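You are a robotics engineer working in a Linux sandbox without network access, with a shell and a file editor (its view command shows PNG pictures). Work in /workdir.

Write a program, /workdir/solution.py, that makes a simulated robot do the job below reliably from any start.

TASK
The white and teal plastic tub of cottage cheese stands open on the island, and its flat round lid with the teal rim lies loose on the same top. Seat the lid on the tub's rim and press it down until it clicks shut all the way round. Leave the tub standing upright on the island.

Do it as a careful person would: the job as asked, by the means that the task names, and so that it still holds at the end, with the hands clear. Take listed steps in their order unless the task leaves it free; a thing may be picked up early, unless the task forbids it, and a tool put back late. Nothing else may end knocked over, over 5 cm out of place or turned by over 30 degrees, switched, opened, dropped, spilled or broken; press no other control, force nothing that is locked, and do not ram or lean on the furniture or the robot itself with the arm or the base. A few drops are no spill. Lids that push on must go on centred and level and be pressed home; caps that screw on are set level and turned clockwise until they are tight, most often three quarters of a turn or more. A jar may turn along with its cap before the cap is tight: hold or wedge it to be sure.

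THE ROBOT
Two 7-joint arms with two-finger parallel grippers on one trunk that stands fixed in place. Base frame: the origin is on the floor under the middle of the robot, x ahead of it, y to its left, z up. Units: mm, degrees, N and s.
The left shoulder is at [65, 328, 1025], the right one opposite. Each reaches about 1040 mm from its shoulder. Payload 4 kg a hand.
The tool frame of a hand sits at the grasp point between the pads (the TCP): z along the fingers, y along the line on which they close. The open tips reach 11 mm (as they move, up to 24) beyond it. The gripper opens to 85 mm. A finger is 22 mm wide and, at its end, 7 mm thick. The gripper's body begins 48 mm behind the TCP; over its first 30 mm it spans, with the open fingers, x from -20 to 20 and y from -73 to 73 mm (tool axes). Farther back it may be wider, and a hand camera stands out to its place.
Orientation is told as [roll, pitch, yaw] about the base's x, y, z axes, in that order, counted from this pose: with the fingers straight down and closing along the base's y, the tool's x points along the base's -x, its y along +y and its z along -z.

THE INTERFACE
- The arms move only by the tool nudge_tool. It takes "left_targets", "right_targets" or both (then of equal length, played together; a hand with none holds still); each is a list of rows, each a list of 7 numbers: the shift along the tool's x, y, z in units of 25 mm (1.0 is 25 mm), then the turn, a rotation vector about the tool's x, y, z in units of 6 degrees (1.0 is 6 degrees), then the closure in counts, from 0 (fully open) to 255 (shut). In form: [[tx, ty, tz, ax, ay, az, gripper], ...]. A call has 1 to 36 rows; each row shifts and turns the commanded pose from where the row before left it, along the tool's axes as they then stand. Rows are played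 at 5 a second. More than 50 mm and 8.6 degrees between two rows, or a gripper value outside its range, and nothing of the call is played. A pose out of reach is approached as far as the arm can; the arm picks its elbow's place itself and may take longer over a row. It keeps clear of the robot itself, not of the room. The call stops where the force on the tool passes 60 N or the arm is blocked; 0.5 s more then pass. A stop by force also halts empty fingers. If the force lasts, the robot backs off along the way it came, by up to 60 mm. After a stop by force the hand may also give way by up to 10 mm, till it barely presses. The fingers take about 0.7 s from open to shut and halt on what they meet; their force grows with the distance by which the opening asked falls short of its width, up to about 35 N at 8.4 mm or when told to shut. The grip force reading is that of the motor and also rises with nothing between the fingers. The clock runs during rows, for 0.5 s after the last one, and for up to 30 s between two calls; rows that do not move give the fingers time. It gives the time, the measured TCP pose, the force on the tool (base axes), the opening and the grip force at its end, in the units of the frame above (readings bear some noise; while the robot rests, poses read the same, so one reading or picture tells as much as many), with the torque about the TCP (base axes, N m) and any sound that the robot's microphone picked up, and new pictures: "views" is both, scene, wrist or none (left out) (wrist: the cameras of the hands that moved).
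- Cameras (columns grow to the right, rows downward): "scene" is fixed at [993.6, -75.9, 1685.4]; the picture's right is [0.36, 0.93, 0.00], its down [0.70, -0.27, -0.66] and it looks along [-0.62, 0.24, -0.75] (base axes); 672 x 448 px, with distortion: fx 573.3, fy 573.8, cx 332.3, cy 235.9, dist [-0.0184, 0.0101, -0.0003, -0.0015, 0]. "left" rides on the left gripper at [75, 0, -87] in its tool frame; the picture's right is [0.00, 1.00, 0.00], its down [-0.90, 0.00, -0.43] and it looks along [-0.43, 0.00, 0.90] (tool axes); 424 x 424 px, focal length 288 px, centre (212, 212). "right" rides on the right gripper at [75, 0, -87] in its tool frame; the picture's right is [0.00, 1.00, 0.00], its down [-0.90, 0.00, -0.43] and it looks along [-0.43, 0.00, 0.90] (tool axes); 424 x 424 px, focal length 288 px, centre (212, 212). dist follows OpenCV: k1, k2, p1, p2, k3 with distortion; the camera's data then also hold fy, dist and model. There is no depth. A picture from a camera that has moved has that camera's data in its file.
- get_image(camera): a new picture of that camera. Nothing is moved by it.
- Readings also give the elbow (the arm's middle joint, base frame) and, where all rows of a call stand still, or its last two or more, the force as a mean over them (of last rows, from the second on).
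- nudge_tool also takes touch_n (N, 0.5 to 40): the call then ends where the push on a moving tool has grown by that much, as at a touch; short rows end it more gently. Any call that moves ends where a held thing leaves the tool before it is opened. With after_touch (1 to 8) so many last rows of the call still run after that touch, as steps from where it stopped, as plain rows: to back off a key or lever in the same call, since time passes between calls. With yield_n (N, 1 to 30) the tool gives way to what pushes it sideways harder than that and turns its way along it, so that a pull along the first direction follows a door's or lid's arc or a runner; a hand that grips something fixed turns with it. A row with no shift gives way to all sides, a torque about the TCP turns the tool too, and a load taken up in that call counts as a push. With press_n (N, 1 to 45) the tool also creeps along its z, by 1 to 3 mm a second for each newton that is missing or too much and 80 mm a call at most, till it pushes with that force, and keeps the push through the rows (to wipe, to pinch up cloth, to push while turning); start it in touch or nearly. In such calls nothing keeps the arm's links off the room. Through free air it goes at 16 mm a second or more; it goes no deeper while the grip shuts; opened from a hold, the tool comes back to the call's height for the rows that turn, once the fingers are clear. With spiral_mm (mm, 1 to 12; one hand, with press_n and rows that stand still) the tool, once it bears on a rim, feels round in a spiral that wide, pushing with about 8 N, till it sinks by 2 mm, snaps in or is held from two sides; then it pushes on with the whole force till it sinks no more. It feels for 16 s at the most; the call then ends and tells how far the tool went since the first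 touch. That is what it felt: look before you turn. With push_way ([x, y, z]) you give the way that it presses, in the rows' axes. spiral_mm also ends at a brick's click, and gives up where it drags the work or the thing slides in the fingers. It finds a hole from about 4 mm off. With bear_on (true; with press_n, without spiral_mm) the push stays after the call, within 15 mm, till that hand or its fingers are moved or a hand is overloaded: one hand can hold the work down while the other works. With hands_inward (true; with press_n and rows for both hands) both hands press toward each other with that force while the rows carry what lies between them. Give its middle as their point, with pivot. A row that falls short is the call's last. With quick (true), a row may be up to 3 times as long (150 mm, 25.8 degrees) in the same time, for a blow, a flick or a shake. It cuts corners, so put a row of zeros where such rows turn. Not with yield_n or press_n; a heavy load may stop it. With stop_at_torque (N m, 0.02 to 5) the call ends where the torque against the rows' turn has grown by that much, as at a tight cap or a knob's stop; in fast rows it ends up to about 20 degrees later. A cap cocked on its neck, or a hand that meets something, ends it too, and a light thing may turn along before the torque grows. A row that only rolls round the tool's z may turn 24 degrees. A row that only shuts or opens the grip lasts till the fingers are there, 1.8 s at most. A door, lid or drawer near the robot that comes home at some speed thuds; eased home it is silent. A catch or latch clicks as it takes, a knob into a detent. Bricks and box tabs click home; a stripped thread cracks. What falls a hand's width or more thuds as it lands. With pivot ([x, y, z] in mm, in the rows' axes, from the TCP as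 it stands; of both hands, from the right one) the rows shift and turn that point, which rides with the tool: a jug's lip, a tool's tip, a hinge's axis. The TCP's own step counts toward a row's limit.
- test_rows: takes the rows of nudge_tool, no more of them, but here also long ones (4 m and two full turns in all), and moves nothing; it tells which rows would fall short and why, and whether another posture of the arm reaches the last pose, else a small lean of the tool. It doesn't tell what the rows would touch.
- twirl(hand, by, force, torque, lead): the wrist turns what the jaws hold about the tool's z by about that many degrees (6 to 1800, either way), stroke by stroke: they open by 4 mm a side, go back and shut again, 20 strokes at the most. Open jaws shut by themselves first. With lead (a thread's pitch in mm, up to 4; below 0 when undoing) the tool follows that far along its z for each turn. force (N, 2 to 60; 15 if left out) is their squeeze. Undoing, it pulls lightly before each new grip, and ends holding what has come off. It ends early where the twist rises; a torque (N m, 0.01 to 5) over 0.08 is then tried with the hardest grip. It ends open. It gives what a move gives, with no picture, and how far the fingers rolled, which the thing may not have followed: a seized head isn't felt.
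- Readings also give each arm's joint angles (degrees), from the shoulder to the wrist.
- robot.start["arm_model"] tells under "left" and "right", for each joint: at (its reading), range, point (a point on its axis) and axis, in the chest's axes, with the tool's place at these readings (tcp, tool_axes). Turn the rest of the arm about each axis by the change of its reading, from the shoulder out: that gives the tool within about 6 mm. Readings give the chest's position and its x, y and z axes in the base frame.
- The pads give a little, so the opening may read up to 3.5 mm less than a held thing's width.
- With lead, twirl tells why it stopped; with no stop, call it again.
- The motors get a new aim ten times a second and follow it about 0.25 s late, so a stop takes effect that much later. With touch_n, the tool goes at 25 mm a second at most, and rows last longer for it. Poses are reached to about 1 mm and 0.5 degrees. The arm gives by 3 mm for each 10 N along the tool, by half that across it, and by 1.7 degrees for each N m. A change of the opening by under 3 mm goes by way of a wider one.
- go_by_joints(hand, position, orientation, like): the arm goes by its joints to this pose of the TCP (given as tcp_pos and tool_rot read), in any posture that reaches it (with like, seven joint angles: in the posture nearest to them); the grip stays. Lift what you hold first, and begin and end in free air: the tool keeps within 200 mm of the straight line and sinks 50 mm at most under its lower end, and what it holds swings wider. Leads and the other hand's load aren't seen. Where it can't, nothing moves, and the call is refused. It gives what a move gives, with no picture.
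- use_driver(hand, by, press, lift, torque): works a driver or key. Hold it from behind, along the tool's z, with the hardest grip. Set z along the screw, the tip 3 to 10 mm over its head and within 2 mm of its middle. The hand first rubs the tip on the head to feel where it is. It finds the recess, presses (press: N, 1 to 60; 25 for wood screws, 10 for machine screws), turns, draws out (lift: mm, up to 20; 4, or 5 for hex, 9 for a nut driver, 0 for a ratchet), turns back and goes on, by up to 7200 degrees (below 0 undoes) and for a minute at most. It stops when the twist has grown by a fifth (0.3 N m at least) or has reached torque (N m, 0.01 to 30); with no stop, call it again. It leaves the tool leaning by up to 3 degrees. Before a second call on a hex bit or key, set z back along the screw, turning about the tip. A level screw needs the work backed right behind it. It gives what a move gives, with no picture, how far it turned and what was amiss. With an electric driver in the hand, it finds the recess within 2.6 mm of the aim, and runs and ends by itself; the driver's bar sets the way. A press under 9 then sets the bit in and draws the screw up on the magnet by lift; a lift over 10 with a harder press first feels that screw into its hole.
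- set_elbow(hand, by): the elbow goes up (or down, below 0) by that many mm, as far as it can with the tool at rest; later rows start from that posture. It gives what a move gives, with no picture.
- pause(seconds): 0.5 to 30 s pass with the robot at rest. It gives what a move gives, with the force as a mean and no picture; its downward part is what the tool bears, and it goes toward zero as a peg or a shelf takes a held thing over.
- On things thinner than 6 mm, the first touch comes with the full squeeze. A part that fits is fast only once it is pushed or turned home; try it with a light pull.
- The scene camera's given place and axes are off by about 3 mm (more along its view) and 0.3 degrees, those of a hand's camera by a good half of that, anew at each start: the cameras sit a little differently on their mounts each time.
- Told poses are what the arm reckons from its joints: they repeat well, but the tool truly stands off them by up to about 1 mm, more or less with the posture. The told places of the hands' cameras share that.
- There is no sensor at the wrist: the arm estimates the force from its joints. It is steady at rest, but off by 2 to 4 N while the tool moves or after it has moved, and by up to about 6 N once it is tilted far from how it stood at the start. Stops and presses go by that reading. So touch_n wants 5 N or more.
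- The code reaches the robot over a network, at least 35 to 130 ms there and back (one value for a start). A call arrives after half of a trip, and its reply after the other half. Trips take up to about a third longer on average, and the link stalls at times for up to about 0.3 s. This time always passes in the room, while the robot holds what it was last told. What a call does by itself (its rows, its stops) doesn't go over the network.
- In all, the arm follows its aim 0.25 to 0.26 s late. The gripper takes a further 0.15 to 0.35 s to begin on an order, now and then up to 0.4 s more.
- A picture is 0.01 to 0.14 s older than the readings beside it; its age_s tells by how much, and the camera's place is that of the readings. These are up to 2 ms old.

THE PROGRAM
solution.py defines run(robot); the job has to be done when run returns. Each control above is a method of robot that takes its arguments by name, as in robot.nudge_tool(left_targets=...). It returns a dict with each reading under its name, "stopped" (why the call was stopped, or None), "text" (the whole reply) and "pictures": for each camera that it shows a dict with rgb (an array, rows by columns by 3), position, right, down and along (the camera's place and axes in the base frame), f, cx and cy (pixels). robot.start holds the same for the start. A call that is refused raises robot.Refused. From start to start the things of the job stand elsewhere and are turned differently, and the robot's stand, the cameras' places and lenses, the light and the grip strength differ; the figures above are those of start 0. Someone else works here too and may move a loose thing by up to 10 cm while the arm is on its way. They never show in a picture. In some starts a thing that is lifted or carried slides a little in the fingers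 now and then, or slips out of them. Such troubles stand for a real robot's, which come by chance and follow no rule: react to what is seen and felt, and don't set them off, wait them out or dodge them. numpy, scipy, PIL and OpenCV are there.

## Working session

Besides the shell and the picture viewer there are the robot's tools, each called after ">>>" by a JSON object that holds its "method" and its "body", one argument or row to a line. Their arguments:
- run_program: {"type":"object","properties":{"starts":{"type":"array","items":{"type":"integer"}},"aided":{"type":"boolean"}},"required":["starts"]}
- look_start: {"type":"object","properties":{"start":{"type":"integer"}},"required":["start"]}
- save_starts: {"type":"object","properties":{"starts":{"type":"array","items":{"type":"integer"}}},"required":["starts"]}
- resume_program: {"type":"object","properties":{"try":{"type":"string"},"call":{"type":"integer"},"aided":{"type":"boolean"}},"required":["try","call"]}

Start 0 reads:
t: 0.0
left_tcp_pos: [312.0, 211.3, 1238.7]
left_tool_rot: [0.0, 0.0, 0.1]
left_wrist_force: [0.0, 0.0, 0.0]
left_ft_torque: [0.0, 0.0, 0.0]
left_finger_gap: 85.1
left_grip_force: 0.0
left_joint angles: [107.3, -12.4, 62.9, 74.8, 11.7, 110.5, 139.1]
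left_elbow: [94.1, 408.0, 1436.9]
right_tcp_pos: [372.7, -50.5, 1162.1]
right_tool_rot: [0.0, -0.1, 0.0]
right_wrist_force: [0.0, 0.0, 0.0]
right_ft_torque: [0.0, 0.0, 0.0]
right_finger_gap: 85.1
right_grip_force: 0.1
right_joint angles: [40.6, 14.8, -1.6, 67.9, 0.4, 97.2, 138.0]
right_elbow: [145.0, -263.8, 1432.1]
chest position: [0.0, -0.3, 1025.0]
chest axes: [[1.0, 0.0, 0.0], [0.0, 1.0, 0.0], [0.0, 0.0, 1.0]]
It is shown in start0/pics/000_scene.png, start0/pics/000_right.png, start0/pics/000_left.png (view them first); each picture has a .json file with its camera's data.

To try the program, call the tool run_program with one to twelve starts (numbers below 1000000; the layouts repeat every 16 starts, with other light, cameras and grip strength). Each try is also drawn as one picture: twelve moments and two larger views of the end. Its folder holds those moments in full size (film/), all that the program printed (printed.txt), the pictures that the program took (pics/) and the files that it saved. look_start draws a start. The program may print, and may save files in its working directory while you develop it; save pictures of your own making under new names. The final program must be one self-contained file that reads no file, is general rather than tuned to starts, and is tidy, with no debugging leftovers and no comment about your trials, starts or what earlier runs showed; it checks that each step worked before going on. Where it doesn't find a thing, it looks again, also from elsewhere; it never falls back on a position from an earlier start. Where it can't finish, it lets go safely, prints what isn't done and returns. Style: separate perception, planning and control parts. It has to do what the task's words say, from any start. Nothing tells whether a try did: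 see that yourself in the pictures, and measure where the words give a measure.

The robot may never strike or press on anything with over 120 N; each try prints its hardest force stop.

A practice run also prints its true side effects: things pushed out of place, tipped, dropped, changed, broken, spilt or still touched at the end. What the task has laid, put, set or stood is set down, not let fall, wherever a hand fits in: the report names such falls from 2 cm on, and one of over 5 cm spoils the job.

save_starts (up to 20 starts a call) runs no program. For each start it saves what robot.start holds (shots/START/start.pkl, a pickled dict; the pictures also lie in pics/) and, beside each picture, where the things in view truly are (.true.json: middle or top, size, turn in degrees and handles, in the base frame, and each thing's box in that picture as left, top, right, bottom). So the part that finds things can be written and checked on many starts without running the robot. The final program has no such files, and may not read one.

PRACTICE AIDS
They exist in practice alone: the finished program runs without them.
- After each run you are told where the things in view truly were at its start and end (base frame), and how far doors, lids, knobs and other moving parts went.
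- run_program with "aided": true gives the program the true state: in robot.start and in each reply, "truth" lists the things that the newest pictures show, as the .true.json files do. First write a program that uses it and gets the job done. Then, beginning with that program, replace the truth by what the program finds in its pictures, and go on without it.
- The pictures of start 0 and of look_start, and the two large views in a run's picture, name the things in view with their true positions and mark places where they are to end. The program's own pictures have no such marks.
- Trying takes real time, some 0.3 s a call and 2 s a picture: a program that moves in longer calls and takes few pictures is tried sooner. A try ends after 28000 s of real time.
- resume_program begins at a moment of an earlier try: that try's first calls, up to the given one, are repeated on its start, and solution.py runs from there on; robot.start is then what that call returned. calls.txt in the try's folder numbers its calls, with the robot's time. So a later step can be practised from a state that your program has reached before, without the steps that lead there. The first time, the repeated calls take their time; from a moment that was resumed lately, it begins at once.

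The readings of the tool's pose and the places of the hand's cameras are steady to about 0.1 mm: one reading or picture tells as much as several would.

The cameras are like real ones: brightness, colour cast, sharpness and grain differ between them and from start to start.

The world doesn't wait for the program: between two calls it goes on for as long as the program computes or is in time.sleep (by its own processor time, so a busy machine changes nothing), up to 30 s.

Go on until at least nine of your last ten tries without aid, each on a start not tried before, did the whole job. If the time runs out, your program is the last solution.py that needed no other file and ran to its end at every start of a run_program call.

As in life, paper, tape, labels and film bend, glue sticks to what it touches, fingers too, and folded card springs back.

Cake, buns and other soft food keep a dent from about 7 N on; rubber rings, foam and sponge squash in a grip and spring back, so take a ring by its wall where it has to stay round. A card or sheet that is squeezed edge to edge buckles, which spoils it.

```bash
cd /workdir; ls -laR . | head -50; for f in start0/pics/*.json; do echo $f; cat $f; echo; done; nproc; free -g; python3 -c "import cv2,scipy,numpy,sys;print(cv2.__version__,scipy.__version__,numpy.__version__,sys.version)"
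```

```text
.:
total 16
drwxr-xr-x  4 agent agent 4096 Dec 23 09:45 .
drwxr-xr-x 22 root  root  4096 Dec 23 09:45 ..
drwxr-xr-x  2 agent agent 4096 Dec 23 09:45 pics
drwxr-xr-x  3 agent agent 4096 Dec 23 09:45 start0

./pics:
total 8
drwxr-xr-x 2 agent agent 4096 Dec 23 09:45 .
drwxr-xr-x 4 agent agent 4096 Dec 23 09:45 ..

./start0:
total 12
drwxr-xr-x 3 agent agent 4096 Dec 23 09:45 .
drwxr-xr-x 4 agent agent 4096 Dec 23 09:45 ..
drwxr-xr-x 2 agent agent 4096 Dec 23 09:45 pics

./start0/pics:
total 1096
drwxr-xr-x 2 agent agent   4096 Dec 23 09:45 .
drwxr-xr-x 3 agent agent   4096 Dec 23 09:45 ..
-rw-r--r-- 1 agent agent    195 Jan  1  1970 000_left.json
-rw-r--r-- 1 agent agent 286788 Jan  1  1970 000_left.png
-rw-r--r-- 1 agent agent    194 Jan  1  1970 000_right.json
-rw-r--r-- 1 agent agent 281403 Jan  1  1970 000_right.png
-rw-r--r-- 1 agent agent    273 Jan  1  1970 000_scene.json
-rw-r--r-- 1 agent agent 527198 Jan  1  1970 000_scene.png
start0/pics/000_left.json
{"position": [237.4, 210.6, 1325.7], "right": [-0.0019, 1.0, -0.0025], "down": [0.9033, 0.0028, 0.4291], "along": [0.4292, -0.0014, -0.9033], "f": 288.3, "cx": 212.0, "cy": 212.0, "age_s": 0.052}
start0/pics/000_right.json
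{"position": [298.2, -50.2, 1249.2], "right": [-0.0002, 1.0, -0.0019], "down": [0.9027, 0.001, 0.4303], "along": [0.4303, -0.0016, -0.9027], "f": 288.3, "cx": 212.0, "cy": 212.0, "age_s": 0.021}
start0/pics/000_scene.json
{"position": [993.6, -75.9, 1685.4], "right": [0.3641, 0.9314, 0.0], "down": [0.696, -0.2721, -0.6645], "along": [-0.6189, 0.242, -0.7473], "f": 573.3, "cx": 332.3, "cy": 235.9, "fy": 573.8, "dist": [-0.0184, 0.0101, -0.0003, -0.0015, 0], "model": "radial", "age_s": 0.033}
2
               total        used        free      shared  buff/cache   available
Mem:               3           0           3           0           0           3
Swap:              0           0           0
4.12.0 1.16.1 2.3.5 3.13.15 (main, Aug  5 2026, 12:25:43) [GCC 15.3.0]
```

View /workdir/start0/pics/000_scene.png

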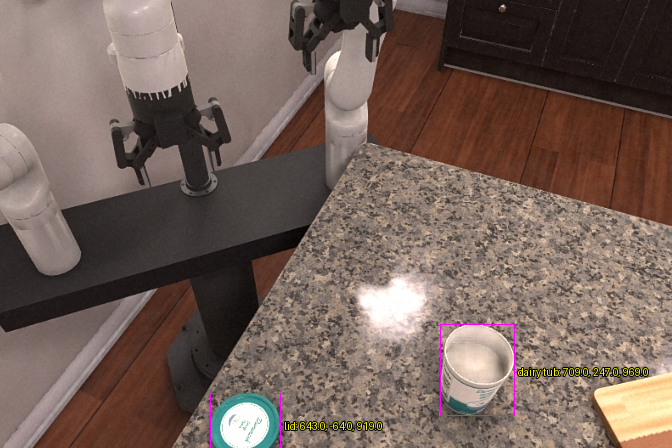

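View /workdir/start0/pics/000_right.png

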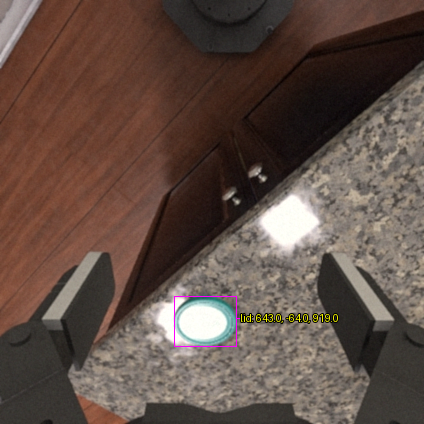

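View /workdir/start0/pics/000_left.png

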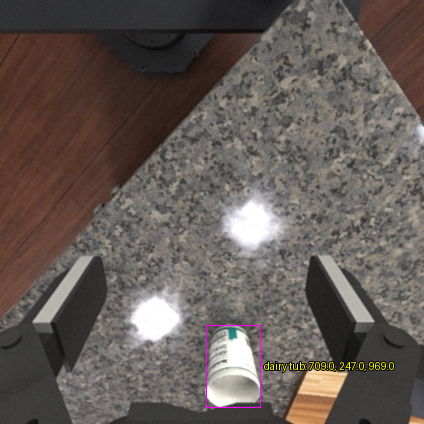

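>>> {"method": "save_starts", "body": {
  "starts": [0,1,2,3,4,5,6,7,8,9,10,11,12,13,14,15]
}}

```text
shots/0: start.pkl, pics/000_scene.true.json, pics/000_right.true.json, pics/000_left.true.json
shots/1: start.pkl, pics/000_scene.true.json, pics/000_right.true.json, pics/000_left.true.json
shots/2: start.pkl, pics/000_scene.true.json, pics/000_right.true.json, pics/000_left.true.json
shots/3: start.pkl, pics/000_scene.true.json, pics/000_right.true.json, pics/000_left.true.json
shots/4: start.pkl, pics/000_scene.true.json, pics/000_right.true.json, pics/000_left.true.json
shots/5: start.pkl, pics/000_scene.true.json, pics/000_right.true.json, pics/000_left.true.json
shots/6: start.pkl, pics/000_scene.true.json, pics/000_right.true.json, pics/000_left.true.json
shots/7: start.pkl, pics/000_scene.true.json, pics/000_right.true.json, pics/000_left.true.json
shots/8: start.pkl, pics/000_scene.true.json, pics/000_right.true.json, pics/000_left.true.json
shots/9: start.pkl, pics/000_scene.true.json, pics/000_right.true.json, pics/000_left.true.json
shots/10: start.pkl, pics/000_scene.true.json, pics/000_right.true.json, pics/000_left.true.json
shots/11: start.pkl, pics/000_scene.true.json, pics/000_right.true.json, pics/000_left.true.json
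shots/12: start.pkl, pics/000_scene.true.json, pics/000_right.true.json, pics/000_left.true.json
shots/13: start.pkl, pics/000_scene.true.json, pics/000_right.true.json, pics/000_left.true.json
shots/14: start.pkl, pics/000_scene.true.json, pics/000_right.true.json, pics/000_left.true.json
shots/15: start.pkl, pics/000_scene.true.json, pics/000_right.true.json, pics/000_left.true.json
```

```bash
cd /workdir; ls shots/0 shots/0/pics; cat shots/0/pics/*.true.json; echo; python3 -c "
import pickle,numpy as np
d=pickle.load(open('shots/0/start.pkl','rb'))
for k,v in d.items():
    if k=='pictures':
        for c,p in v.items(): print(c,{a:(b if a!='rgb' else b.shape) for a,b in p.items()})
    else: print(k,repr(v))
"
python3 -c "
import json,glob,pickle
for s in range(16):
    d=pickle.load(open(f'shots/{s}/start.pkl','rb'))
    print(s,d['left_tcp_pos'],d['right_tcp_pos'],d['left_tool_rot'],d['right_tool_rot'],d['chest position'], d['pictures']['scene']['position'])
    for c in ['scene','left','right']:
        print('   ',c,json.load(open(f'shots/{s}/pics/000_{c}.true.json')))
"
```

```text
shots/0:
pics
start.pkl

shots/0/pics:
000_left.json
000_left.png
000_left.true.json
000_right.json
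000_right.png
000_right.true.json
000_scene.json
000_scene.png
000_scene.true.json
{"time_s": 0.0, "things": [{"name": "dairy tub", "centre": [709.0, 247.0, 969.0], "size": [90.0, 90.0, 109.0], "yaw": 84.0, "tilt": 0, "foot_top_z": [914.0, 1023.0], "box": [206, 325, 260, 407]}, {"name": "lid", "centre": [643.0, -64.0, 919.0], "size": [98.0, 98.0, 10.0], "yaw": -45.0, "tilt": 0, "foot_top_z": [914.0, 923.0]}]}{"time_s": 0.0, "things": [{"name": "dairy tub", "centre": [709.0, 247.0, 969.0], "size": [90.0, 90.0, 109.0], "yaw": 84.0, "tilt": 0, "foot_top_z": [914.0, 1023.0]}, {"name": "lid", "centre": [643.0, -64.0, 919.0], "size": [98.0, 98.0, 10.0], "yaw": -45.0, "tilt": 0, "foot_top_z": [914.0, 923.0], "box": [174, 296, 236, 346]}]}{"time_s": 0.0, "things": [{"name": "dairy tub", "centre": [709.0, 247.0, 969.0], "size": [90.0, 90.0, 109.0], "yaw": 84.0, "tilt": 0, "foot_top_z": [914.0, 1023.0], "box": [440, 324, 514, 415]}, {"name": "lid", "centre": [643.0, -64.0, 919.0], "size": [98.0, 98.0, 10.0], "yaw": -45.0, "tilt": 0, "foot_top_z": [914.0, 923.0], "box": [210, 393, 280, 462]}]}
stopped None
text 't: 0.0\nleft_tcp_pos: [312.0, 211.3, 1238.7]\nleft_tool_rot: [0.0, 0.0, 0.1]\nleft_wrist_force: [0.0, 0.0, 0.0]\nleft_ft_torque: [0.0, 0.0, 0.0]\nleft_finger_gap: 85.1\nleft_grip_force: 0.0\nleft_joint angles: [107.3, -12.4, 62.9, 74.8, 11.7, 110.5, 139.1]\nleft_elbow: [94.1, 408.0, 1436.9]\nright_tcp_pos: [372.7, -50.5, 1162.1]\nright_tool_rot: [0.0, -0.1, 0.0]\nright_wrist_force: [0.0, 0.0, 0.0]\nright_ft_torque: [0.0, 0.0, 0.0]\nright_finger_gap: 85.1\nright_grip_force: 0.1\nright_joint angles: [40.6, 14.8, -1.6, 67.9, 0.4, 97.2, 138.0]\nright_elbow: [145.0, -263.8, 1432.1]\nchest position: [0.0, -0.3, 1025.0]\nchest axes: [[1.0, 0.0, 0.0], [0.0, 1.0, 0.0], [0.0, 0.0, 1.0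]]'
t 0.0
left_tcp_pos [312.0, 211.3, 1238.7]
left_tool_rot [0.0, 0.0, 0.1]
left_wrist_force [0.0, 0.0, 0.0]
left_ft_torque [0.0, 0.0, 0.0]
left_finger_gap 85.1
left_grip_force 0.0
left_joint angles [107.3, -12.4, 62.9, 74.8, 11.7, 110.5, 139.1]
left_elbow [94.1, 408.0, 1436.9]
right_tcp_pos [372.7, -50.5, 1162.1]
right_tool_rot [0.0, -0.1, 0.0]
right_wrist_force [0.0, 0.0, 0.0]
right_ft_torque [0.0, 0.0, 0.0]
right_finger_gap 85.1
right_grip_force 0.1
right_joint angles [40.6, 14.8, -1.6, 67.9, 0.4, 97.2, 138.0]
right_elbow [145.0, -263.8, 1432.1]
chest position [0.0, -0.3, 1025.0]
chest axes [[1.0, 0.0, 0.0], [0.0, 1.0, 0.0], [0.0, 0.0, 1.0]]
scene {'position': array([ 993.6,  -75.9, 1685.4]), 'right': array([0.3641, 0.9314, 0.    ]), 'down': array([ 0.696 , -0.2721, -0.6645]), 'along': array([-0.6189,  0.242 , -0.7473]), 'f': 573.3, 'cx': 332.3, 'cy': 235.9, 'fy': 573.8, 'dist': array([-0.0184,  0.0101, -0.0003, -0.0015,  0.    ]), 'model': 'radial', 'age_s': 0.033, 'rgb': (448, 672, 3)}
right {'position': array([ 298.2,  -50.2, 1249.2]), 'right': array([-2.0e-04,  1.0e+00, -1.9e-03]), 'down': array([0.9027, 0.001 , 0.4303]), 'along': array([ 0.4303, -0.0016, -0.9027]), 'f': 288.3, 'cx': 212.0, 'cy': 212.0, 'age_s': 0.021, 'rgb': (424, 424, 3)}
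left {'position': array([ 237.4,  210.6, 1325.7]), 'right': array([-0.0019,  1.    , -0.0025]), 'down': array([0.9033, 0.0028, 0.4291]), 'along': array([ 0.4292, -0.0014, -0.9033]), 'f': 288.3, 'cx': 212.0, 'cy': 212.0, 'age_s': 0.052, 'rgb': (424, 424, 3)}
arm_model {'left': {'at': [107.28, -12.4, 62.91, 74.83, 11.75, 110.46, 139.1], 'range': [[-175.0, 175.0], [-126.0, 126.0], [-175.0, 175.0], [2.0, 145.0], [-175.0, 175.0], [-117.0, 117.0], [-175.0, 175.0]], 'point': [[60.0, 330.0, -128.4], [65.1, 328.4, 0.0], [84.6, 369.7, 205.5], [93.6, 408.4, 412.2], [237.1, 276.5, 486.3], [312.2, 211.6, 523.4], [312.1, 211.3, 355.9]], 'axis': [[0.0, 0.0, -1.0], [0.9549, -0.2971, 0.0], [0.0638, 0.2051, 0.9767], [0.6931, 0.695, -0.1912], [0.7097, -0.6115, 0.35], [0.6529, 0.7574, -0.0005], [0.0001, -0.0007, -1.0]], 'slides': [False, False, False, False, False, False, False], 'tcp': [312.1, 211.2, 213.9], 'tool_axes': [[-1.0, -0.0023, -0.0001], [-0.0023, 1.0, -0.0007], [0.0001, -0.0007, -1.0]]}, 'right': {'at': [40.57, 14.82, -1.55, 67.9, 0.45, 97.22, 138.02], 'range': [[-175.0, 175.0], [-126.0, 126.0], [-175.0, 175.0], [2.0, 145.0], [-175.0, 175.0], [-117.0, 117.0], [-175.0, 175.0]], 'point': [[60.0, -330.0, -128.4], [63.5, -334.1, 0.0], [108.5, -303.9, 203.4], [145.1, -264.2, 406.8], [294.4, -121.1, 433.3], [372.4, -50.6, 446.7], [372.5, -50.5, 279.3]], 'axis': [[0.0, 0.0, 1.0], [-0.6504, 0.7596, 0.0], [-0.1943, -0.1663, -0.9667], [-0.67, 0.7423, 0.0069], [-0.7369, -0.664, -0.1269], [-0.6693, 0.743, -0.0008], [-0.0014, -0.0001, 1.0]], 'slides': [False, False, False, False, False, False, False], 'tcp': [372.7, -50.4, 137.2], 'tool_axes': [[-1.0, -0.0005, -0.0014], [-0.0005, 1.0, 0.0001], [0.0014, 0.0001, -1.0]]}}
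0 [312.0, 211.3, 1238.7] [372.7, -50.5, 1162.1] [0.0, 0.0, 0.1] [0.0, -0.1, 0.0] [0.0, -0.3, 1025.0] [ 993.6  -75.9 1685.4]
    scene {'time_s': 0.0, 'things': [{'name': 'dairy tub', 'centre': [709.0, 247.0, 969.0], 'size': [90.0, 90.0, 109.0], 'yaw': 84.0, 'tilt': 0, 'foot_top_z': [914.0, 1023.0], 'box': [440, 324, 514, 415]}, {'name': 'lid', 'centre': [643.0, -64.0, 919.0], 'size': [98.0, 98.0, 10.0], 'yaw': -45.0, 'tilt': 0, 'foot_top_z': [914.0, 923.0], 'box': [210, 393, 280, 462]}]}
    left {'time_s': 0.0, 'things': [{'name': 'dairy tub', 'centre': [709.0, 247.0, 969.0], 'size': [90.0, 90.0, 109.0], 'yaw': 84.0, 'tilt': 0, 'foot_top_z': [914.0, 1023.0], 'box': [206, 325, 260, 407]}, {'name': 'lid', 'centre': [643.0, -64.0, 919.0], 'size': [98.0, 98.0, 10.0], 'yaw': -45.0, 'tilt': 0, 'foot_top_z': [914.0, 923.0]}]}
    right {'time_s': 0.0, 'things': [{'name': 'dairy tub', 'centre': [709.0, 247.0, 969.0], 'size': [90.0, 90.0, 109.0], 'yaw': 84.0, 'tilt': 0, 'foot_top_z': [914.0, 1023.0]}, {'name': 'lid', 'centre': [643.0, -64.0, 919.0], 'size': [98.0, 98.0, 10.0], 'yaw': -45.0, 'tilt': 0, 'foot_top_z': [914.0, 923.0], 'box': [174, 296, 236, 346]}]}
1 [339.2, 310.9, 1181.8] [375.4, -25.0, 1133.8] [0.1, 0.0, 0.1] [-0.1, 0.1, 0.0] [0.2, 0.0, 1024.8] [ -12.7  893.6 2279.4]
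    scene {'time_s': 0.0, 'things': [{'name': 'dairy tub', 'centre': [498.0, 258.0, 969.0], 'size': [90.0, 90.0, 109.0], 'yaw': -131.0, 'tilt': 0, 'foot_top_z': [914.0, 1023.0], 'box': [272, 298, 308, 348]}, {'name': 'lid', 'centre': [679.0, -99.0, 919.0], 'size': [98.0, 98.0, 10.0], 'yaw': -45.0, 'tilt': 0, 'foot_top_z': [914.0, 923.0], 'box': [293, 206, 322, 231]}]}
    left {'time_s': 0.0, 'things': [{'name': 'dairy tub', 'centre': [498.0, 258.0, 969.0], 'size': [90.0, 90.0, 109.0], 'yaw': -131.0, 'tilt': 0, 'foot_top_z': [914.0, 1023.0], 'box': [122, 230, 203, 334]}, {'name': 'lid', 'centre': [679.0, -99.0, 919.0], 'size': [98.0, 98.0, 10.0], 'yaw': -45.0, 'tilt': 0, 'foot_top_z': [914.0, 923.0]}]}
    right {'time_s': 0.0, 'things': [{'name': 'dairy tub', 'centre': [498.0, 258.0, 969.0], 'size': [90.0, 90.0, 109.0], 'yaw': -131.0, 'tilt': 0, 'foot_top_z': [914.0, 1023.0], 'box': [406, 232, 424, 284]}, {'name': 'lid', 'centre': [679.0, -99.0, 919.0], 'size': [98.0, 98.0, 10.0], 'yaw': -45.0, 'tilt': 0, 'foot_top_z': [914.0, 923.0], 'box': [132, 326, 195, 374]}]}
2 [328.6, 182.5, 1197.2] [444.3, -118.8, 1134.2] [-0.1, 0.1, 0.0] [0.0, -0.1, 0.0] [0.1, 0.1, 1024.7] [ 882.5  -21.5 1685.5]
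    scene {'time_s': 0.0, 'things': [{'name': 'dairy tub', 'centre': [479.0, 175.0, 969.0], 'size': [90.0, 90.0, 109.0], 'yaw': 15.0, 'tilt': 0, 'foot_top_z': [914.0, 1023.0], 'box': [396, 244, 458, 324]}, {'name': 'lid', 'centre': [643.0, -63.0, 919.0], 'size': [98.0, 98.0, 10.0], 'yaw': -45.0, 'tilt': 0, 'foot_top_z': [914.0, 923.0], 'box': [248, 393, 316, 463]}]}
    left {'time_s': 0.0, 'things': [{'name': 'dairy tub', 'centre': [479.0, 175.0, 969.0], 'size': [90.0, 90.0, 109.0], 'yaw': 15.0, 'tilt': 0, 'foot_top_z': [914.0, 1023.0], 'box': [168, 219, 245, 317]}, {'name': 'lid', 'centre': [643.0, -63.0, 919.0], 'size': [98.0, 98.0, 10.0], 'yaw': -45.0, 'tilt': 0, 'foot_top_z': [914.0, 923.0]}]}
    right {'time_s': 0.0, 'things': [{'name': 'dairy tub', 'centre': [479.0, 175.0, 969.0], 'size': [90.0, 90.0, 109.0], 'yaw': 15.0, 'tilt': 0, 'foot_top_z': [914.0, 1023.0]}, {'name': 'lid', 'centre': [643.0, -63.0, 919.0], 'size': [98.0, 98.0, 10.0], 'yaw': -45.0, 'tilt': 0, 'foot_top_z': [914.0, 923.0], 'box': [216, 267, 288, 326]}]}
3 [351.4, 133.0, 1207.2] [419.5, -187.5, 1134.0] [0.0, 0.0, 0.0] [0.0, 0.0, 0.1] [-0.1, 0.0, 1024.8] [  23.   -15.1 1507.4]
    scene {'time_s': 0.0, 'things': [{'name': 'dairy tub', 'centre': [545.0, 59.0, 969.0], 'size': [90.0, 90.0, 109.0], 'yaw': -99.0, 'tilt': 0, 'foot_top_z': [914.0, 1023.0], 'box': [218, 205, 267, 270]}, {'name': 'lid', 'centre': [679.0, -99.0, 919.0], 'size': [98.0, 98.0, 10.0], 'yaw': -45.0, 'tilt': 0, 'foot_top_z': [914.0, 923.0], 'box': [293, 192, 333, 221]}]}
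    left {'time_s': 0.0, 'things': [{'name': 'dairy tub', 'centre': [545.0, 59.0, 969.0], 'size': [90.0, 90.0, 109.0], 'yaw': -99.0, 'tilt': 0, 'foot_top_z': [914.0, 1023.0], 'box': [114, 242, 187, 338]}, {'name': 'lid', 'centre': [679.0, -99.0, 919.0], 'size': [98.0, 98.0, 10.0], 'yaw': -45.0, 'tilt': 0, 'foot_top_z': [914.0, 923.0], 'box': [85, 313, 108, 346]}]}
    right {'time_s': 0.0, 'things': [{'name': 'dairy tub', 'centre': [545.0, 59.0, 969.0], 'size': [90.0, 90.0, 109.0], 'yaw': -99.0, 'tilt': 0, 'foot_top_z': [914.0, 1023.0], 'box': [379, 228, 424, 327]}, {'name': 'lid', 'centre': [679.0, -99.0, 919.0], 'size': [98.0, 98.0, 10.0], 'yaw': -45.0, 'tilt': 0, 'foot_top_z': [914.0, 923.0], 'box': [240, 305, 308, 357]}]}
4 [333.2, 175.5, 1176.1] [434.6, -150.2, 1133.8] [0.0, 0.0, 0.1] [0.0, 0.1, 0.1] [0.2, 0.0, 1024.8] [ 289.2   13.8 1848.8]
    scene {'time_s': 0.0, 'things': [{'name': 'dairy tub', 'centre': [774.0, 223.0, 969.0], 'size': [90.0, 90.0, 109.0], 'yaw': -83.0, 'tilt': 0, 'foot_top_z': [914.0, 1023.0], 'box': [180, 207, 240, 282]}, {'name': 'lid', 'centre': [679.0, -169.0, 919.0], 'size': [98.0, 98.0, 10.0], 'yaw': -45.0, 'tilt': 0, 'foot_top_z': [914.0, 923.0], 'box': [422, 292, 482, 349]}]}
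    left {'time_s': 0.0, 'things': [{'name': 'dairy tub', 'centre': [774.0, 223.0, 969.0], 'size': [90.0, 90.0, 109.0], 'yaw': -83.0, 'tilt': 0, 'foot_top_z': [914.0, 1023.0], 'box': [216, 368, 262, 410]}, {'name': 'lid', 'centre': [679.0, -169.0, 919.0], 'size': [98.0, 98.0, 10.0], 'yaw': -45.0, 'tilt': 0, 'foot_top_z': [914.0, 923.0], 'box': [0, 324, 18, 337]}]}
    right {'time_s': 0.0, 'things': [{'name': 'dairy tub', 'centre': [774.0, 223.0, 969.0], 'size': [90.0, 90.0, 109.0], 'yaw': -83.0, 'tilt': 0, 'foot_top_z': [914.0, 1023.0]}, {'name': 'lid', 'centre': [679.0, -169.0, 919.0], 'size': [98.0, 98.0, 10.0], 'yaw': -45.0, 'tilt': 0, 'foot_top_z': [914.0, 923.0], 'box': [163, 295, 231, 349]}]}
5 [345.9, 146.7, 1190.9] [432.4, -157.2, 1134.0] [-0.1, -0.1, 0.0] [0.0, 0.0, 0.0] [-0.1, 0.2, 1024.7] [ 219.7  328.  1686.1]
    scene {'time_s': 0.0, 'things': [{'name': 'dairy tub', 'centre': [637.0, 131.0, 969.0], 'size': [90.0, 90.0, 109.0], 'yaw': -118.0, 'tilt': 0, 'foot_top_z': [914.0, 1023.0], 'box': [244, 290, 313, 383]}, {'name': 'lid', 'centre': [714.0, -134.0, 919.0], 'size': [98.0, 98.0, 10.0], 'yaw': -45.0, 'tilt': 0, 'foot_top_z': [914.0, 923.0], 'box': [368, 225, 414, 272]}]}
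    left {'time_s': 0.0, 'things': [{'name': 'dairy tub', 'centre': [637.0, 131.0, 969.0], 'size': [90.0, 90.0, 109.0], 'yaw': -118.0, 'tilt': 0, 'foot_top_z': [914.0, 1023.0], 'box': [167, 299, 234, 397]}, {'name': 'lid', 'centre': [714.0, -134.0, 919.0], 'size': [98.0, 98.0, 10.0], 'yaw': -45.0, 'tilt': 0, 'foot_top_z': [914.0, 923.0]}]}
    right {'time_s': 0.0, 'things': [{'name': 'dairy tub', 'centre': [637.0, 131.0, 969.0], 'size': [90.0, 90.0, 109.0], 'yaw': -118.0, 'tilt': 0, 'foot_top_z': [914.0, 1023.0], 'box': [395, 278, 424, 329]}, {'name': 'lid', 'centre': [714.0, -134.0, 919.0], 'size': [98.0, 98.0, 10.0], 'yaw': -45.0, 'tilt': 0, 'foot_top_z': [914.0, 923.0], 'box': [195, 314, 261, 364]}]}
6 [353.7, 129.0, 1193.0] [345.8, -148.3, 1196.8] [0.0, 0.0, 0.1] [0.0, 0.0, 0.0] [0.0, -0.1, 1024.7] [  25.6    2.6 1509.4]
    scene {'time_s': 0.0, 'things': [{'name': 'dairy tub', 'centre': [544.0, 95.0, 969.0], 'size': [90.0, 90.0, 109.0], 'yaw': -35.0, 'tilt': 0, 'foot_top_z': [914.0, 1023.0], 'box': [285, 213, 323, 267]}, {'name': 'lid', 'centre': [679.0, -170.0, 919.0], 'size': [98.0, 98.0, 10.0], 'yaw': -45.0, 'tilt': 0, 'foot_top_z': [914.0, 923.0], 'box': [385, 210, 409, 235]}]}
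    left {'time_s': 0.0, 'things': [{'name': 'dairy tub', 'centre': [544.0, 95.0, 969.0], 'size': [90.0, 90.0, 109.0], 'yaw': -35.0, 'tilt': 0, 'foot_top_z': [914.0, 1023.0], 'box': [147, 247, 222, 346]}, {'name': 'lid', 'centre': [679.0, -170.0, 919.0], 'size': [98.0, 98.0, 10.0], 'yaw': -45.0, 'tilt': 0, 'foot_top_z': [914.0, 923.0], 'box': [11, 309, 45, 337]}]}
    right {'time_s': 0.0, 'things': [{'name': 'dairy tub', 'centre': [544.0, 95.0, 969.0], 'size': [90.0, 90.0, 109.0], 'yaw': -35.0, 'tilt': 0, 'foot_top_z': [914.0, 1023.0], 'box': [347, 249, 424, 333]}, {'name': 'lid', 'centre': [679.0, -170.0, 919.0], 'size': [98.0, 98.0, 10.0], 'yaw': -45.0, 'tilt': 0, 'foot_top_z': [914.0, 923.0], 'box': [173, 310, 228, 353]}]}
7 [406.5, 213.6, 1133.8] [356.4, -117.5, 1212.1] [0.0, 0.0, -0.2] [0.0, 0.2, -0.1] [-0.0, -0.2, 1024.8] [ 855.6 -331.  1716.8]
    scene {'time_s': 0.0, 'things': [{'name': 'dairy tub', 'centre': [737.0, 262.0, 969.0], 'size': [90.0, 90.0, 109.0], 'yaw': -162.0, 'tilt': 0, 'foot_top_z': [914.0, 1023.0], 'box': [463, 188, 529, 268]}]}
    left {'time_s': 0.0, 'things': [{'name': 'dairy tub', 'centre': [737.0, 262.0, 969.0], 'size': [90.0, 90.0, 109.0], 'yaw': -162.0, 'tilt': 0, 'foot_top_z': [914.0, 1023.0], 'box': [218, 344, 277, 403]}]}
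    right {'time_s': 0.0, 'things': [{'name': 'dairy tub', 'centre': [737.0, 262.0, 969.0], 'size': [90.0, 90.0, 109.0], 'yaw': -162.0, 'tilt': 0, 'foot_top_z': [914.0, 1023.0]}]}
8 [441.9, 126.8, 1134.1] [412.5, -205.1, 1134.2] [0.0, -0.2, -0.1] [0.0, -0.1, 0.0] [-0.2, 0.0, 1024.6] [ 956.  -331.7 1625.7]
    scene {'time_s': 0.0, 'things': [{'name': 'dairy tub', 'centre': [701.0, -67.0, 969.0], 'size': [90.0, 90.0, 109.0], 'yaw': 176.0, 'tilt': 0, 'foot_top_z': [914.0, 1023.0], 'box': [379, 334, 448, 426]}, {'name': 'lid', 'centre': [410.0, 50.0, 919.0], 'size': [98.0, 98.0, 10.0], 'yaw': -90.0, 'tilt': 0, 'foot_top_z': [914.0, 923.0], 'box': [342, 224, 394, 265]}]}
    left {'time_s': 0.0, 'things': [{'name': 'dairy tub', 'centre': [701.0, -67.0, 969.0], 'size': [90.0, 90.0, 109.0], 'yaw': 176.0, 'tilt': 0, 'foot_top_z': [914.0, 1023.0], 'box': [65, 323, 105, 415]}, {'name': 'lid', 'centre': [410.0, 50.0, 919.0], 'size': [98.0, 98.0, 10.0], 'yaw': -90.0, 'tilt': 0, 'foot_top_z': [914.0, 923.0], 'box': [87, 68, 184, 168]}]}
    right {'time_s': 0.0, 'things': [{'name': 'dairy tub', 'centre': [701.0, -67.0, 969.0], 'size': [90.0, 90.0, 109.0], 'yaw': 176.0, 'tilt': 0, 'foot_top_z': [914.0, 1023.0], 'box': [280, 327, 358, 424]}, {'name': 'lid', 'centre': [410.0, 50.0, 919.0], 'size': [98.0, 98.0, 10.0], 'yaw': -90.0, 'tilt': 0, 'foot_top_z': [914.0, 923.0], 'box': [403, 124, 424, 193]}]}
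9 [364.5, 91.3, 1198.8] [349.1, -140.3, 1213.0] [0.0, 0.0, 0.0] [0.0, 0.0, 0.0] [0.0, -0.0, 1024.8] [ 934.4  363.1 1662.4]
    scene {'time_s': 0.0, 'things': [{'name': 'dairy tub', 'centre': [778.0, -21.0, 969.0], 'size': [90.0, 90.0, 109.0], 'yaw': 123.0, 'tilt': 0, 'foot_top_z': [914.0, 1023.0], 'box': [169, 343, 246, 443]}, {'name': 'lid', 'centre': [679.0, -99.0, 919.0], 'size': [98.0, 98.0, 10.0], 'yaw': -45.0, 'tilt': 0, 'foot_top_z': [914.0, 923.0], 'box': [208, 309, 274, 367]}]}
    left {'time_s': 0.0, 'things': [{'name': 'dairy tub', 'centre': [778.0, -21.0, 969.0], 'size': [90.0, 90.0, 109.0], 'yaw': 123.0, 'tilt': 0, 'foot_top_z': [914.0, 1023.0], 'box': [112, 346, 173, 424]}, {'name': 'lid', 'centre': [679.0, -99.0, 919.0], 'size': [98.0, 98.0, 10.0], 'yaw': -45.0, 'tilt': 0, 'foot_top_z': [914.0, 923.0], 'box': [95, 302, 132, 344]}]}
    right {'time_s': 0.0, 'things': [{'name': 'dairy tub', 'centre': [778.0, -21.0, 969.0], 'size': [90.0, 90.0, 109.0], 'yaw': 123.0, 'tilt': 0, 'foot_top_z': [914.0, 1023.0], 'box': [255, 348, 314, 424]}, {'name': 'lid', 'centre': [679.0, -99.0, 919.0], 'size': [98.0, 98.0, 10.0], 'yaw': -45.0, 'tilt': 0, 'foot_top_z': [914.0, 923.0], 'box': [209, 302, 263, 345]}]}
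10 [459.3, 437.4, 1134.4] [376.0, -10.1, 1162.3] [0.0, 0.0, 0.1] [0.0, 0.0, 0.1] [0.0, -0.2, 1025.0] [ 929.2  -23.1 1747.4]
    scene {'time_s': 0.0, 'things': [{'name': 'dairy tub', 'centre': [452.0, 398.0, 969.0], 'size': [90.0, 90.0, 109.0], 'yaw': -171.0, 'tilt': 0, 'foot_top_z': [914.0, 1023.0], 'box': [466, 196, 525, 264]}, {'name': 'lid', 'centre': [679.0, -99.0, 919.0], 'size': [98.0, 98.0, 10.0], 'yaw': -45.0, 'tilt': 0, 'foot_top_z': [914.0, 923.0], 'box': [218, 392, 280, 456]}]}
    left {'time_s': 0.0, 'things': [{'name': 'dairy tub', 'centre': [452.0, 398.0, 969.0], 'size': [90.0, 90.0, 109.0], 'yaw': -171.0, 'tilt': 0, 'foot_top_z': [914.0, 1023.0], 'box': [95, 111, 219, 234]}, {'name': 'lid', 'centre': [679.0, -99.0, 919.0], 'size': [98.0, 98.0, 10.0], 'yaw': -45.0, 'tilt': 0, 'foot_top_z': [914.0, 923.0]}]}
    right {'time_s': 0.0, 'things': [{'name': 'dairy tub', 'centre': [452.0, 398.0, 969.0], 'size': [90.0, 90.0, 109.0], 'yaw': -171.0, 'tilt': 0, 'foot_top_z': [914.0, 1023.0]}, {'name': 'lid', 'centre': [679.0, -99.0, 919.0], 'size': [98.0, 98.0, 10.0], 'yaw': -45.0, 'tilt': 0, 'foot_top_z': [914.0, 923.0], 'box': [125, 311, 186, 358]}]}
11 [343.1, 154.2, 1166.2] [351.5, -133.9, 1190.8] [0.0, 0.0, 0.1] [0.0, 0.0, 0.0] [-0.0, -0.2, 1024.8] [  27.     9.4 1513. ]
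    scene {'time_s': 0.0, 'things': [{'name': 'dairy tub', 'centre': [593.0, 104.0, 969.0], 'size': [90.0, 90.0, 109.0], 'yaw': -79.0, 'tilt': 0, 'foot_top_z': [914.0, 1023.0], 'box': [300, 215, 337, 272]}, {'name': 'lid', 'centre': [643.0, -134.0, 919.0], 'size': [98.0, 98.0, 10.0], 'yaw': -45.0, 'tilt': 0, 'foot_top_z': [914.0, 923.0], 'box': [395, 239, 425, 268]}]}
    left {'time_s': 0.0, 'things': [{'name': 'dairy tub', 'centre': [593.0, 104.0, 969.0], 'size': [90.0, 90.0, 109.0], 'yaw': -79.0, 'tilt': 0, 'foot_top_z': [914.0, 1023.0], 'box': [132, 288, 207, 395]}, {'name': 'lid', 'centre': [643.0, -134.0, 919.0], 'size': [98.0, 98.0, 10.0], 'yaw': -45.0, 'tilt': 0, 'foot_top_z': [914.0, 923.0], 'box': [0, 307, 30, 328]}]}
    right {'time_s': 0.0, 'things': [{'name': 'dairy tub', 'centre': [593.0, 104.0, 969.0], 'size': [90.0, 90.0, 109.0], 'yaw': -79.0, 'tilt': 0, 'foot_top_z': [914.0, 1023.0], 'box': [368, 274, 424, 330]}, {'name': 'lid', 'centre': [643.0, -134.0, 919.0], 'size': [98.0, 98.0, 10.0], 'yaw': -45.0, 'tilt': 0, 'foot_top_z': [914.0, 923.0], 'box': [184, 293, 241, 340]}]}
12 [297.1, 230.7, 1236.0] [373.1, -45.5, 1133.6] [-0.1, 0.0, 0.1] [0.0, 0.0, 0.0] [-0.1, -0.1, 1024.7] [ 578.2 -295.5 1742.2]
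    scene {'time_s': 0.0, 'things': [{'name': 'dairy tub', 'centre': [696.0, 301.0, 969.0], 'size': [90.0, 90.0, 109.0], 'yaw': 74.0, 'tilt': 0, 'foot_top_z': [914.0, 1023.0], 'box': [416, 165, 476, 242]}, {'name': 'lid', 'centre': [643.0, -64.0, 919.0], 'size': [98.0, 98.0, 10.0], 'yaw': -45.0, 'tilt': 0, 'foot_top_z': [914.0, 923.0], 'box': [362, 396, 431, 467]}]}
    left {'time_s': 0.0, 'things': [{'name': 'dairy tub', 'centre': [696.0, 301.0, 969.0], 'size': [90.0, 90.0, 109.0], 'yaw': 74.0, 'tilt': 0, 'foot_top_z': [914.0, 1023.0], 'box': [227, 326, 281, 407]}, {'name': 'lid', 'centre': [643.0, -64.0, 919.0], 'size': [98.0, 98.0, 10.0], 'yaw': -45.0, 'tilt': 0, 'foot_top_z': [914.0, 923.0], 'box': [29, 302, 40, 316]}]}
    right {'time_s': 0.0, 'things': [{'name': 'dairy tub', 'centre': [696.0, 301.0, 969.0], 'size': [90.0, 90.0, 109.0], 'yaw': 74.0, 'tilt': 0, 'foot_top_z': [914.0, 1023.0]}, {'name': 'lid', 'centre': [643.0, -64.0, 919.0], 'size': [98.0, 98.0, 10.0], 'yaw': -45.0, 'tilt': 0, 'foot_top_z': [914.0, 923.0], 'box': [166, 307, 233, 359]}]}
13 [302.6, 582.3, 1188.4] [348.0, -142.8, 1166.8] [0.0, 0.0, 0.0] [0.0, 0.0, 0.0] [-0.1, -0.0, 1025.0] [ 886.7  495.  1792.1]
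    scene {'time_s': 0.0, 'things': [{'name': 'dairy tub', 'centre': [691.0, 120.0, 969.0], 'size': [90.0, 90.0, 109.0], 'yaw': -14.0, 'tilt': 0, 'foot_top_z': [914.0, 1023.0], 'box': [171, 313, 232, 384]}, {'name': 'lid', 'centre': [643.0, -134.0, 919.0], 'size': [98.0, 98.0, 10.0], 'yaw': -45.0, 'tilt': 0, 'foot_top_z': [914.0, 923.0], 'box': [102, 259, 153, 302]}]}
    left {'time_s': 0.0, 'things': [{'name': 'dairy tub', 'centre': [691.0, 120.0, 969.0], 'size': [90.0, 90.0, 109.0], 'yaw': -14.0, 'tilt': 0, 'foot_top_z': [914.0, 1023.0]}, {'name': 'lid', 'centre': [643.0, -134.0, 919.0], 'size': [98.0, 98.0, 10.0], 'yaw': -45.0, 'tilt': 0, 'foot_top_z': [914.0, 923.0]}]}
    right {'time_s': 0.0, 'things': [{'name': 'dairy tub', 'centre': [691.0, 120.0, 969.0], 'size': [90.0, 90.0, 109.0], 'yaw': -14.0, 'tilt': 0, 'foot_top_z': [914.0, 1023.0], 'box': [350, 366, 424, 424]}, {'name': 'lid', 'centre': [643.0, -134.0, 919.0], 'size': [98.0, 98.0, 10.0], 'yaw': -45.0, 'tilt': 0, 'foot_top_z': [914.0, 923.0], 'box': [186, 304, 246, 351]}]}
14 [362.7, 281.7, 1169.7] [369.6, -69.2, 1133.8] [-0.3, 0.2, 0.1] [0.0, 0.0, 0.0] [0.0, -0.0, 1024.8] [ 692.5 -337.7 1737.8]
    scene {'time_s': 0.0, 'things': [{'name': 'dairy tub', 'centre': [804.0, 260.0, 969.0], 'size': [90.0, 90.0, 109.0], 'yaw': -49.0, 'tilt': 0, 'foot_top_z': [914.0, 1023.0], 'box': [465, 182, 533, 265]}, {'name': 'lid', 'centre': [643.0, -64.0, 919.0], 'size': [98.0, 98.0, 10.0], 'yaw': -45.0, 'tilt': 0, 'foot_top_z': [914.0, 923.0], 'box': [309, 377, 380, 448]}]}
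    left {'time_s': 0.0, 'things': [{'name': 'dairy tub', 'centre': [804.0, 260.0, 969.0], 'size': [90.0, 90.0, 109.0], 'yaw': -49.0, 'tilt': 0, 'foot_top_z': [914.0, 1023.0], 'box': [177, 371, 223, 413]}, {'name': 'lid', 'centre': [643.0, -64.0, 919.0], 'size': [98.0, 98.0, 10.0], 'yaw': -45.0, 'tilt': 0, 'foot_top_z': [914.0, 923.0], 'box': [0, 299, 28, 344]}]}
    right {'time_s': 0.0, 'things': [{'name': 'dairy tub', 'centre': [804.0, 260.0, 969.0], 'size': [90.0, 90.0, 109.0], 'yaw': -49.0, 'tilt': 0, 'foot_top_z': [914.0, 1023.0]}, {'name': 'lid', 'centre': [643.0, -64.0, 919.0], 'size': [98.0, 98.0, 10.0], 'yaw': -45.0, 'tilt': 0, 'foot_top_z': [914.0, 923.0], 'box': [183, 311, 249, 362]}]}
15 [392.1, 240.3, 1168.9] [433.7, -152.2, 1134.1] [-0.1, -0.1, 0.0] [0.0, 0.0, 0.0] [-0.1, 0.0, 1024.8] [1131.6   93.8 1672.5]
    scene {'time_s': 0.0, 'things': [{'name': 'dairy tub', 'centre': [769.0, 249.0, 969.0], 'size': [90.0, 90.0, 109.0], 'yaw': 175.0, 'tilt': 0, 'foot_top_z': [914.0, 1023.0], 'box': [436, 315, 515, 410]}, {'name': 'lid', 'centre': [714.0, -134.0, 919.0], 'size': [98.0, 98.0, 10.0], 'yaw': -45.0, 'tilt': 0, 'foot_top_z': [914.0, 923.0], 'box': [157, 305, 225, 366]}]}
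    left {'time_s': 0.0, 'things': [{'name': 'dairy tub', 'centre': [769.0, 249.0, 969.0], 'size': [90.0, 90.0, 109.0], 'yaw': 175.0, 'tilt': 0, 'foot_top_z': [914.0, 1023.0], 'box': [190, 346, 244, 403]}, {'name': 'lid', 'centre': [714.0, -134.0, 919.0], 'size': [98.0, 98.0, 10.0], 'yaw': -45.0, 'tilt': 0, 'foot_top_z': [914.0, 923.0]}]}
    right {'time_s': 0.0, 'things': [{'name': 'dairy tub', 'centre': [769.0, 249.0, 969.0], 'size': [90.0, 90.0, 109.0], 'yaw': 175.0, 'tilt': 0, 'foot_top_z': [914.0, 1023.0]}, {'name': 'lid', 'centre': [714.0, -134.0, 919.0], 'size': [98.0, 98.0, 10.0], 'yaw': -45.0, 'tilt': 0, 'foot_top_z': [914.0, 923.0], 'box': [192, 313, 257, 364]}]}
```

```bash
cd /workdir; mkdir -p dev; cat > dev/mont.py <<'E'
import pickle,numpy as np,cv2
for g in range(4):
    rows=[]
    for s in range(4*g,4*g+4):
        d=pickle.load(open(f'shots/{s}/start.pkl','rb'))['pictures']
        ims=[cv2.resize(d[c]['rgb'],(int(d[c]['rgb'].shape[1]*424/d[c]['rgb'].shape[0]),424)) for c in ['scene','left','right']]
        im=np.hstack(ims)[:,:,::-1].copy()
        cv2.putText(im,str(s),(5,25),0,1,(0,255,255),2)
        rows.append(im)
    w=max(r.shape[1] for r in rows)
    rows=[np.pad(r,((0,0),(0,w-r.shape[1]),(0,0))) for r in rows]
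    cv2.imwrite(f'dev/m{g}.png',np.vstack(rows))
E
python3 dev/mont.py
```

```text
(no output)
```

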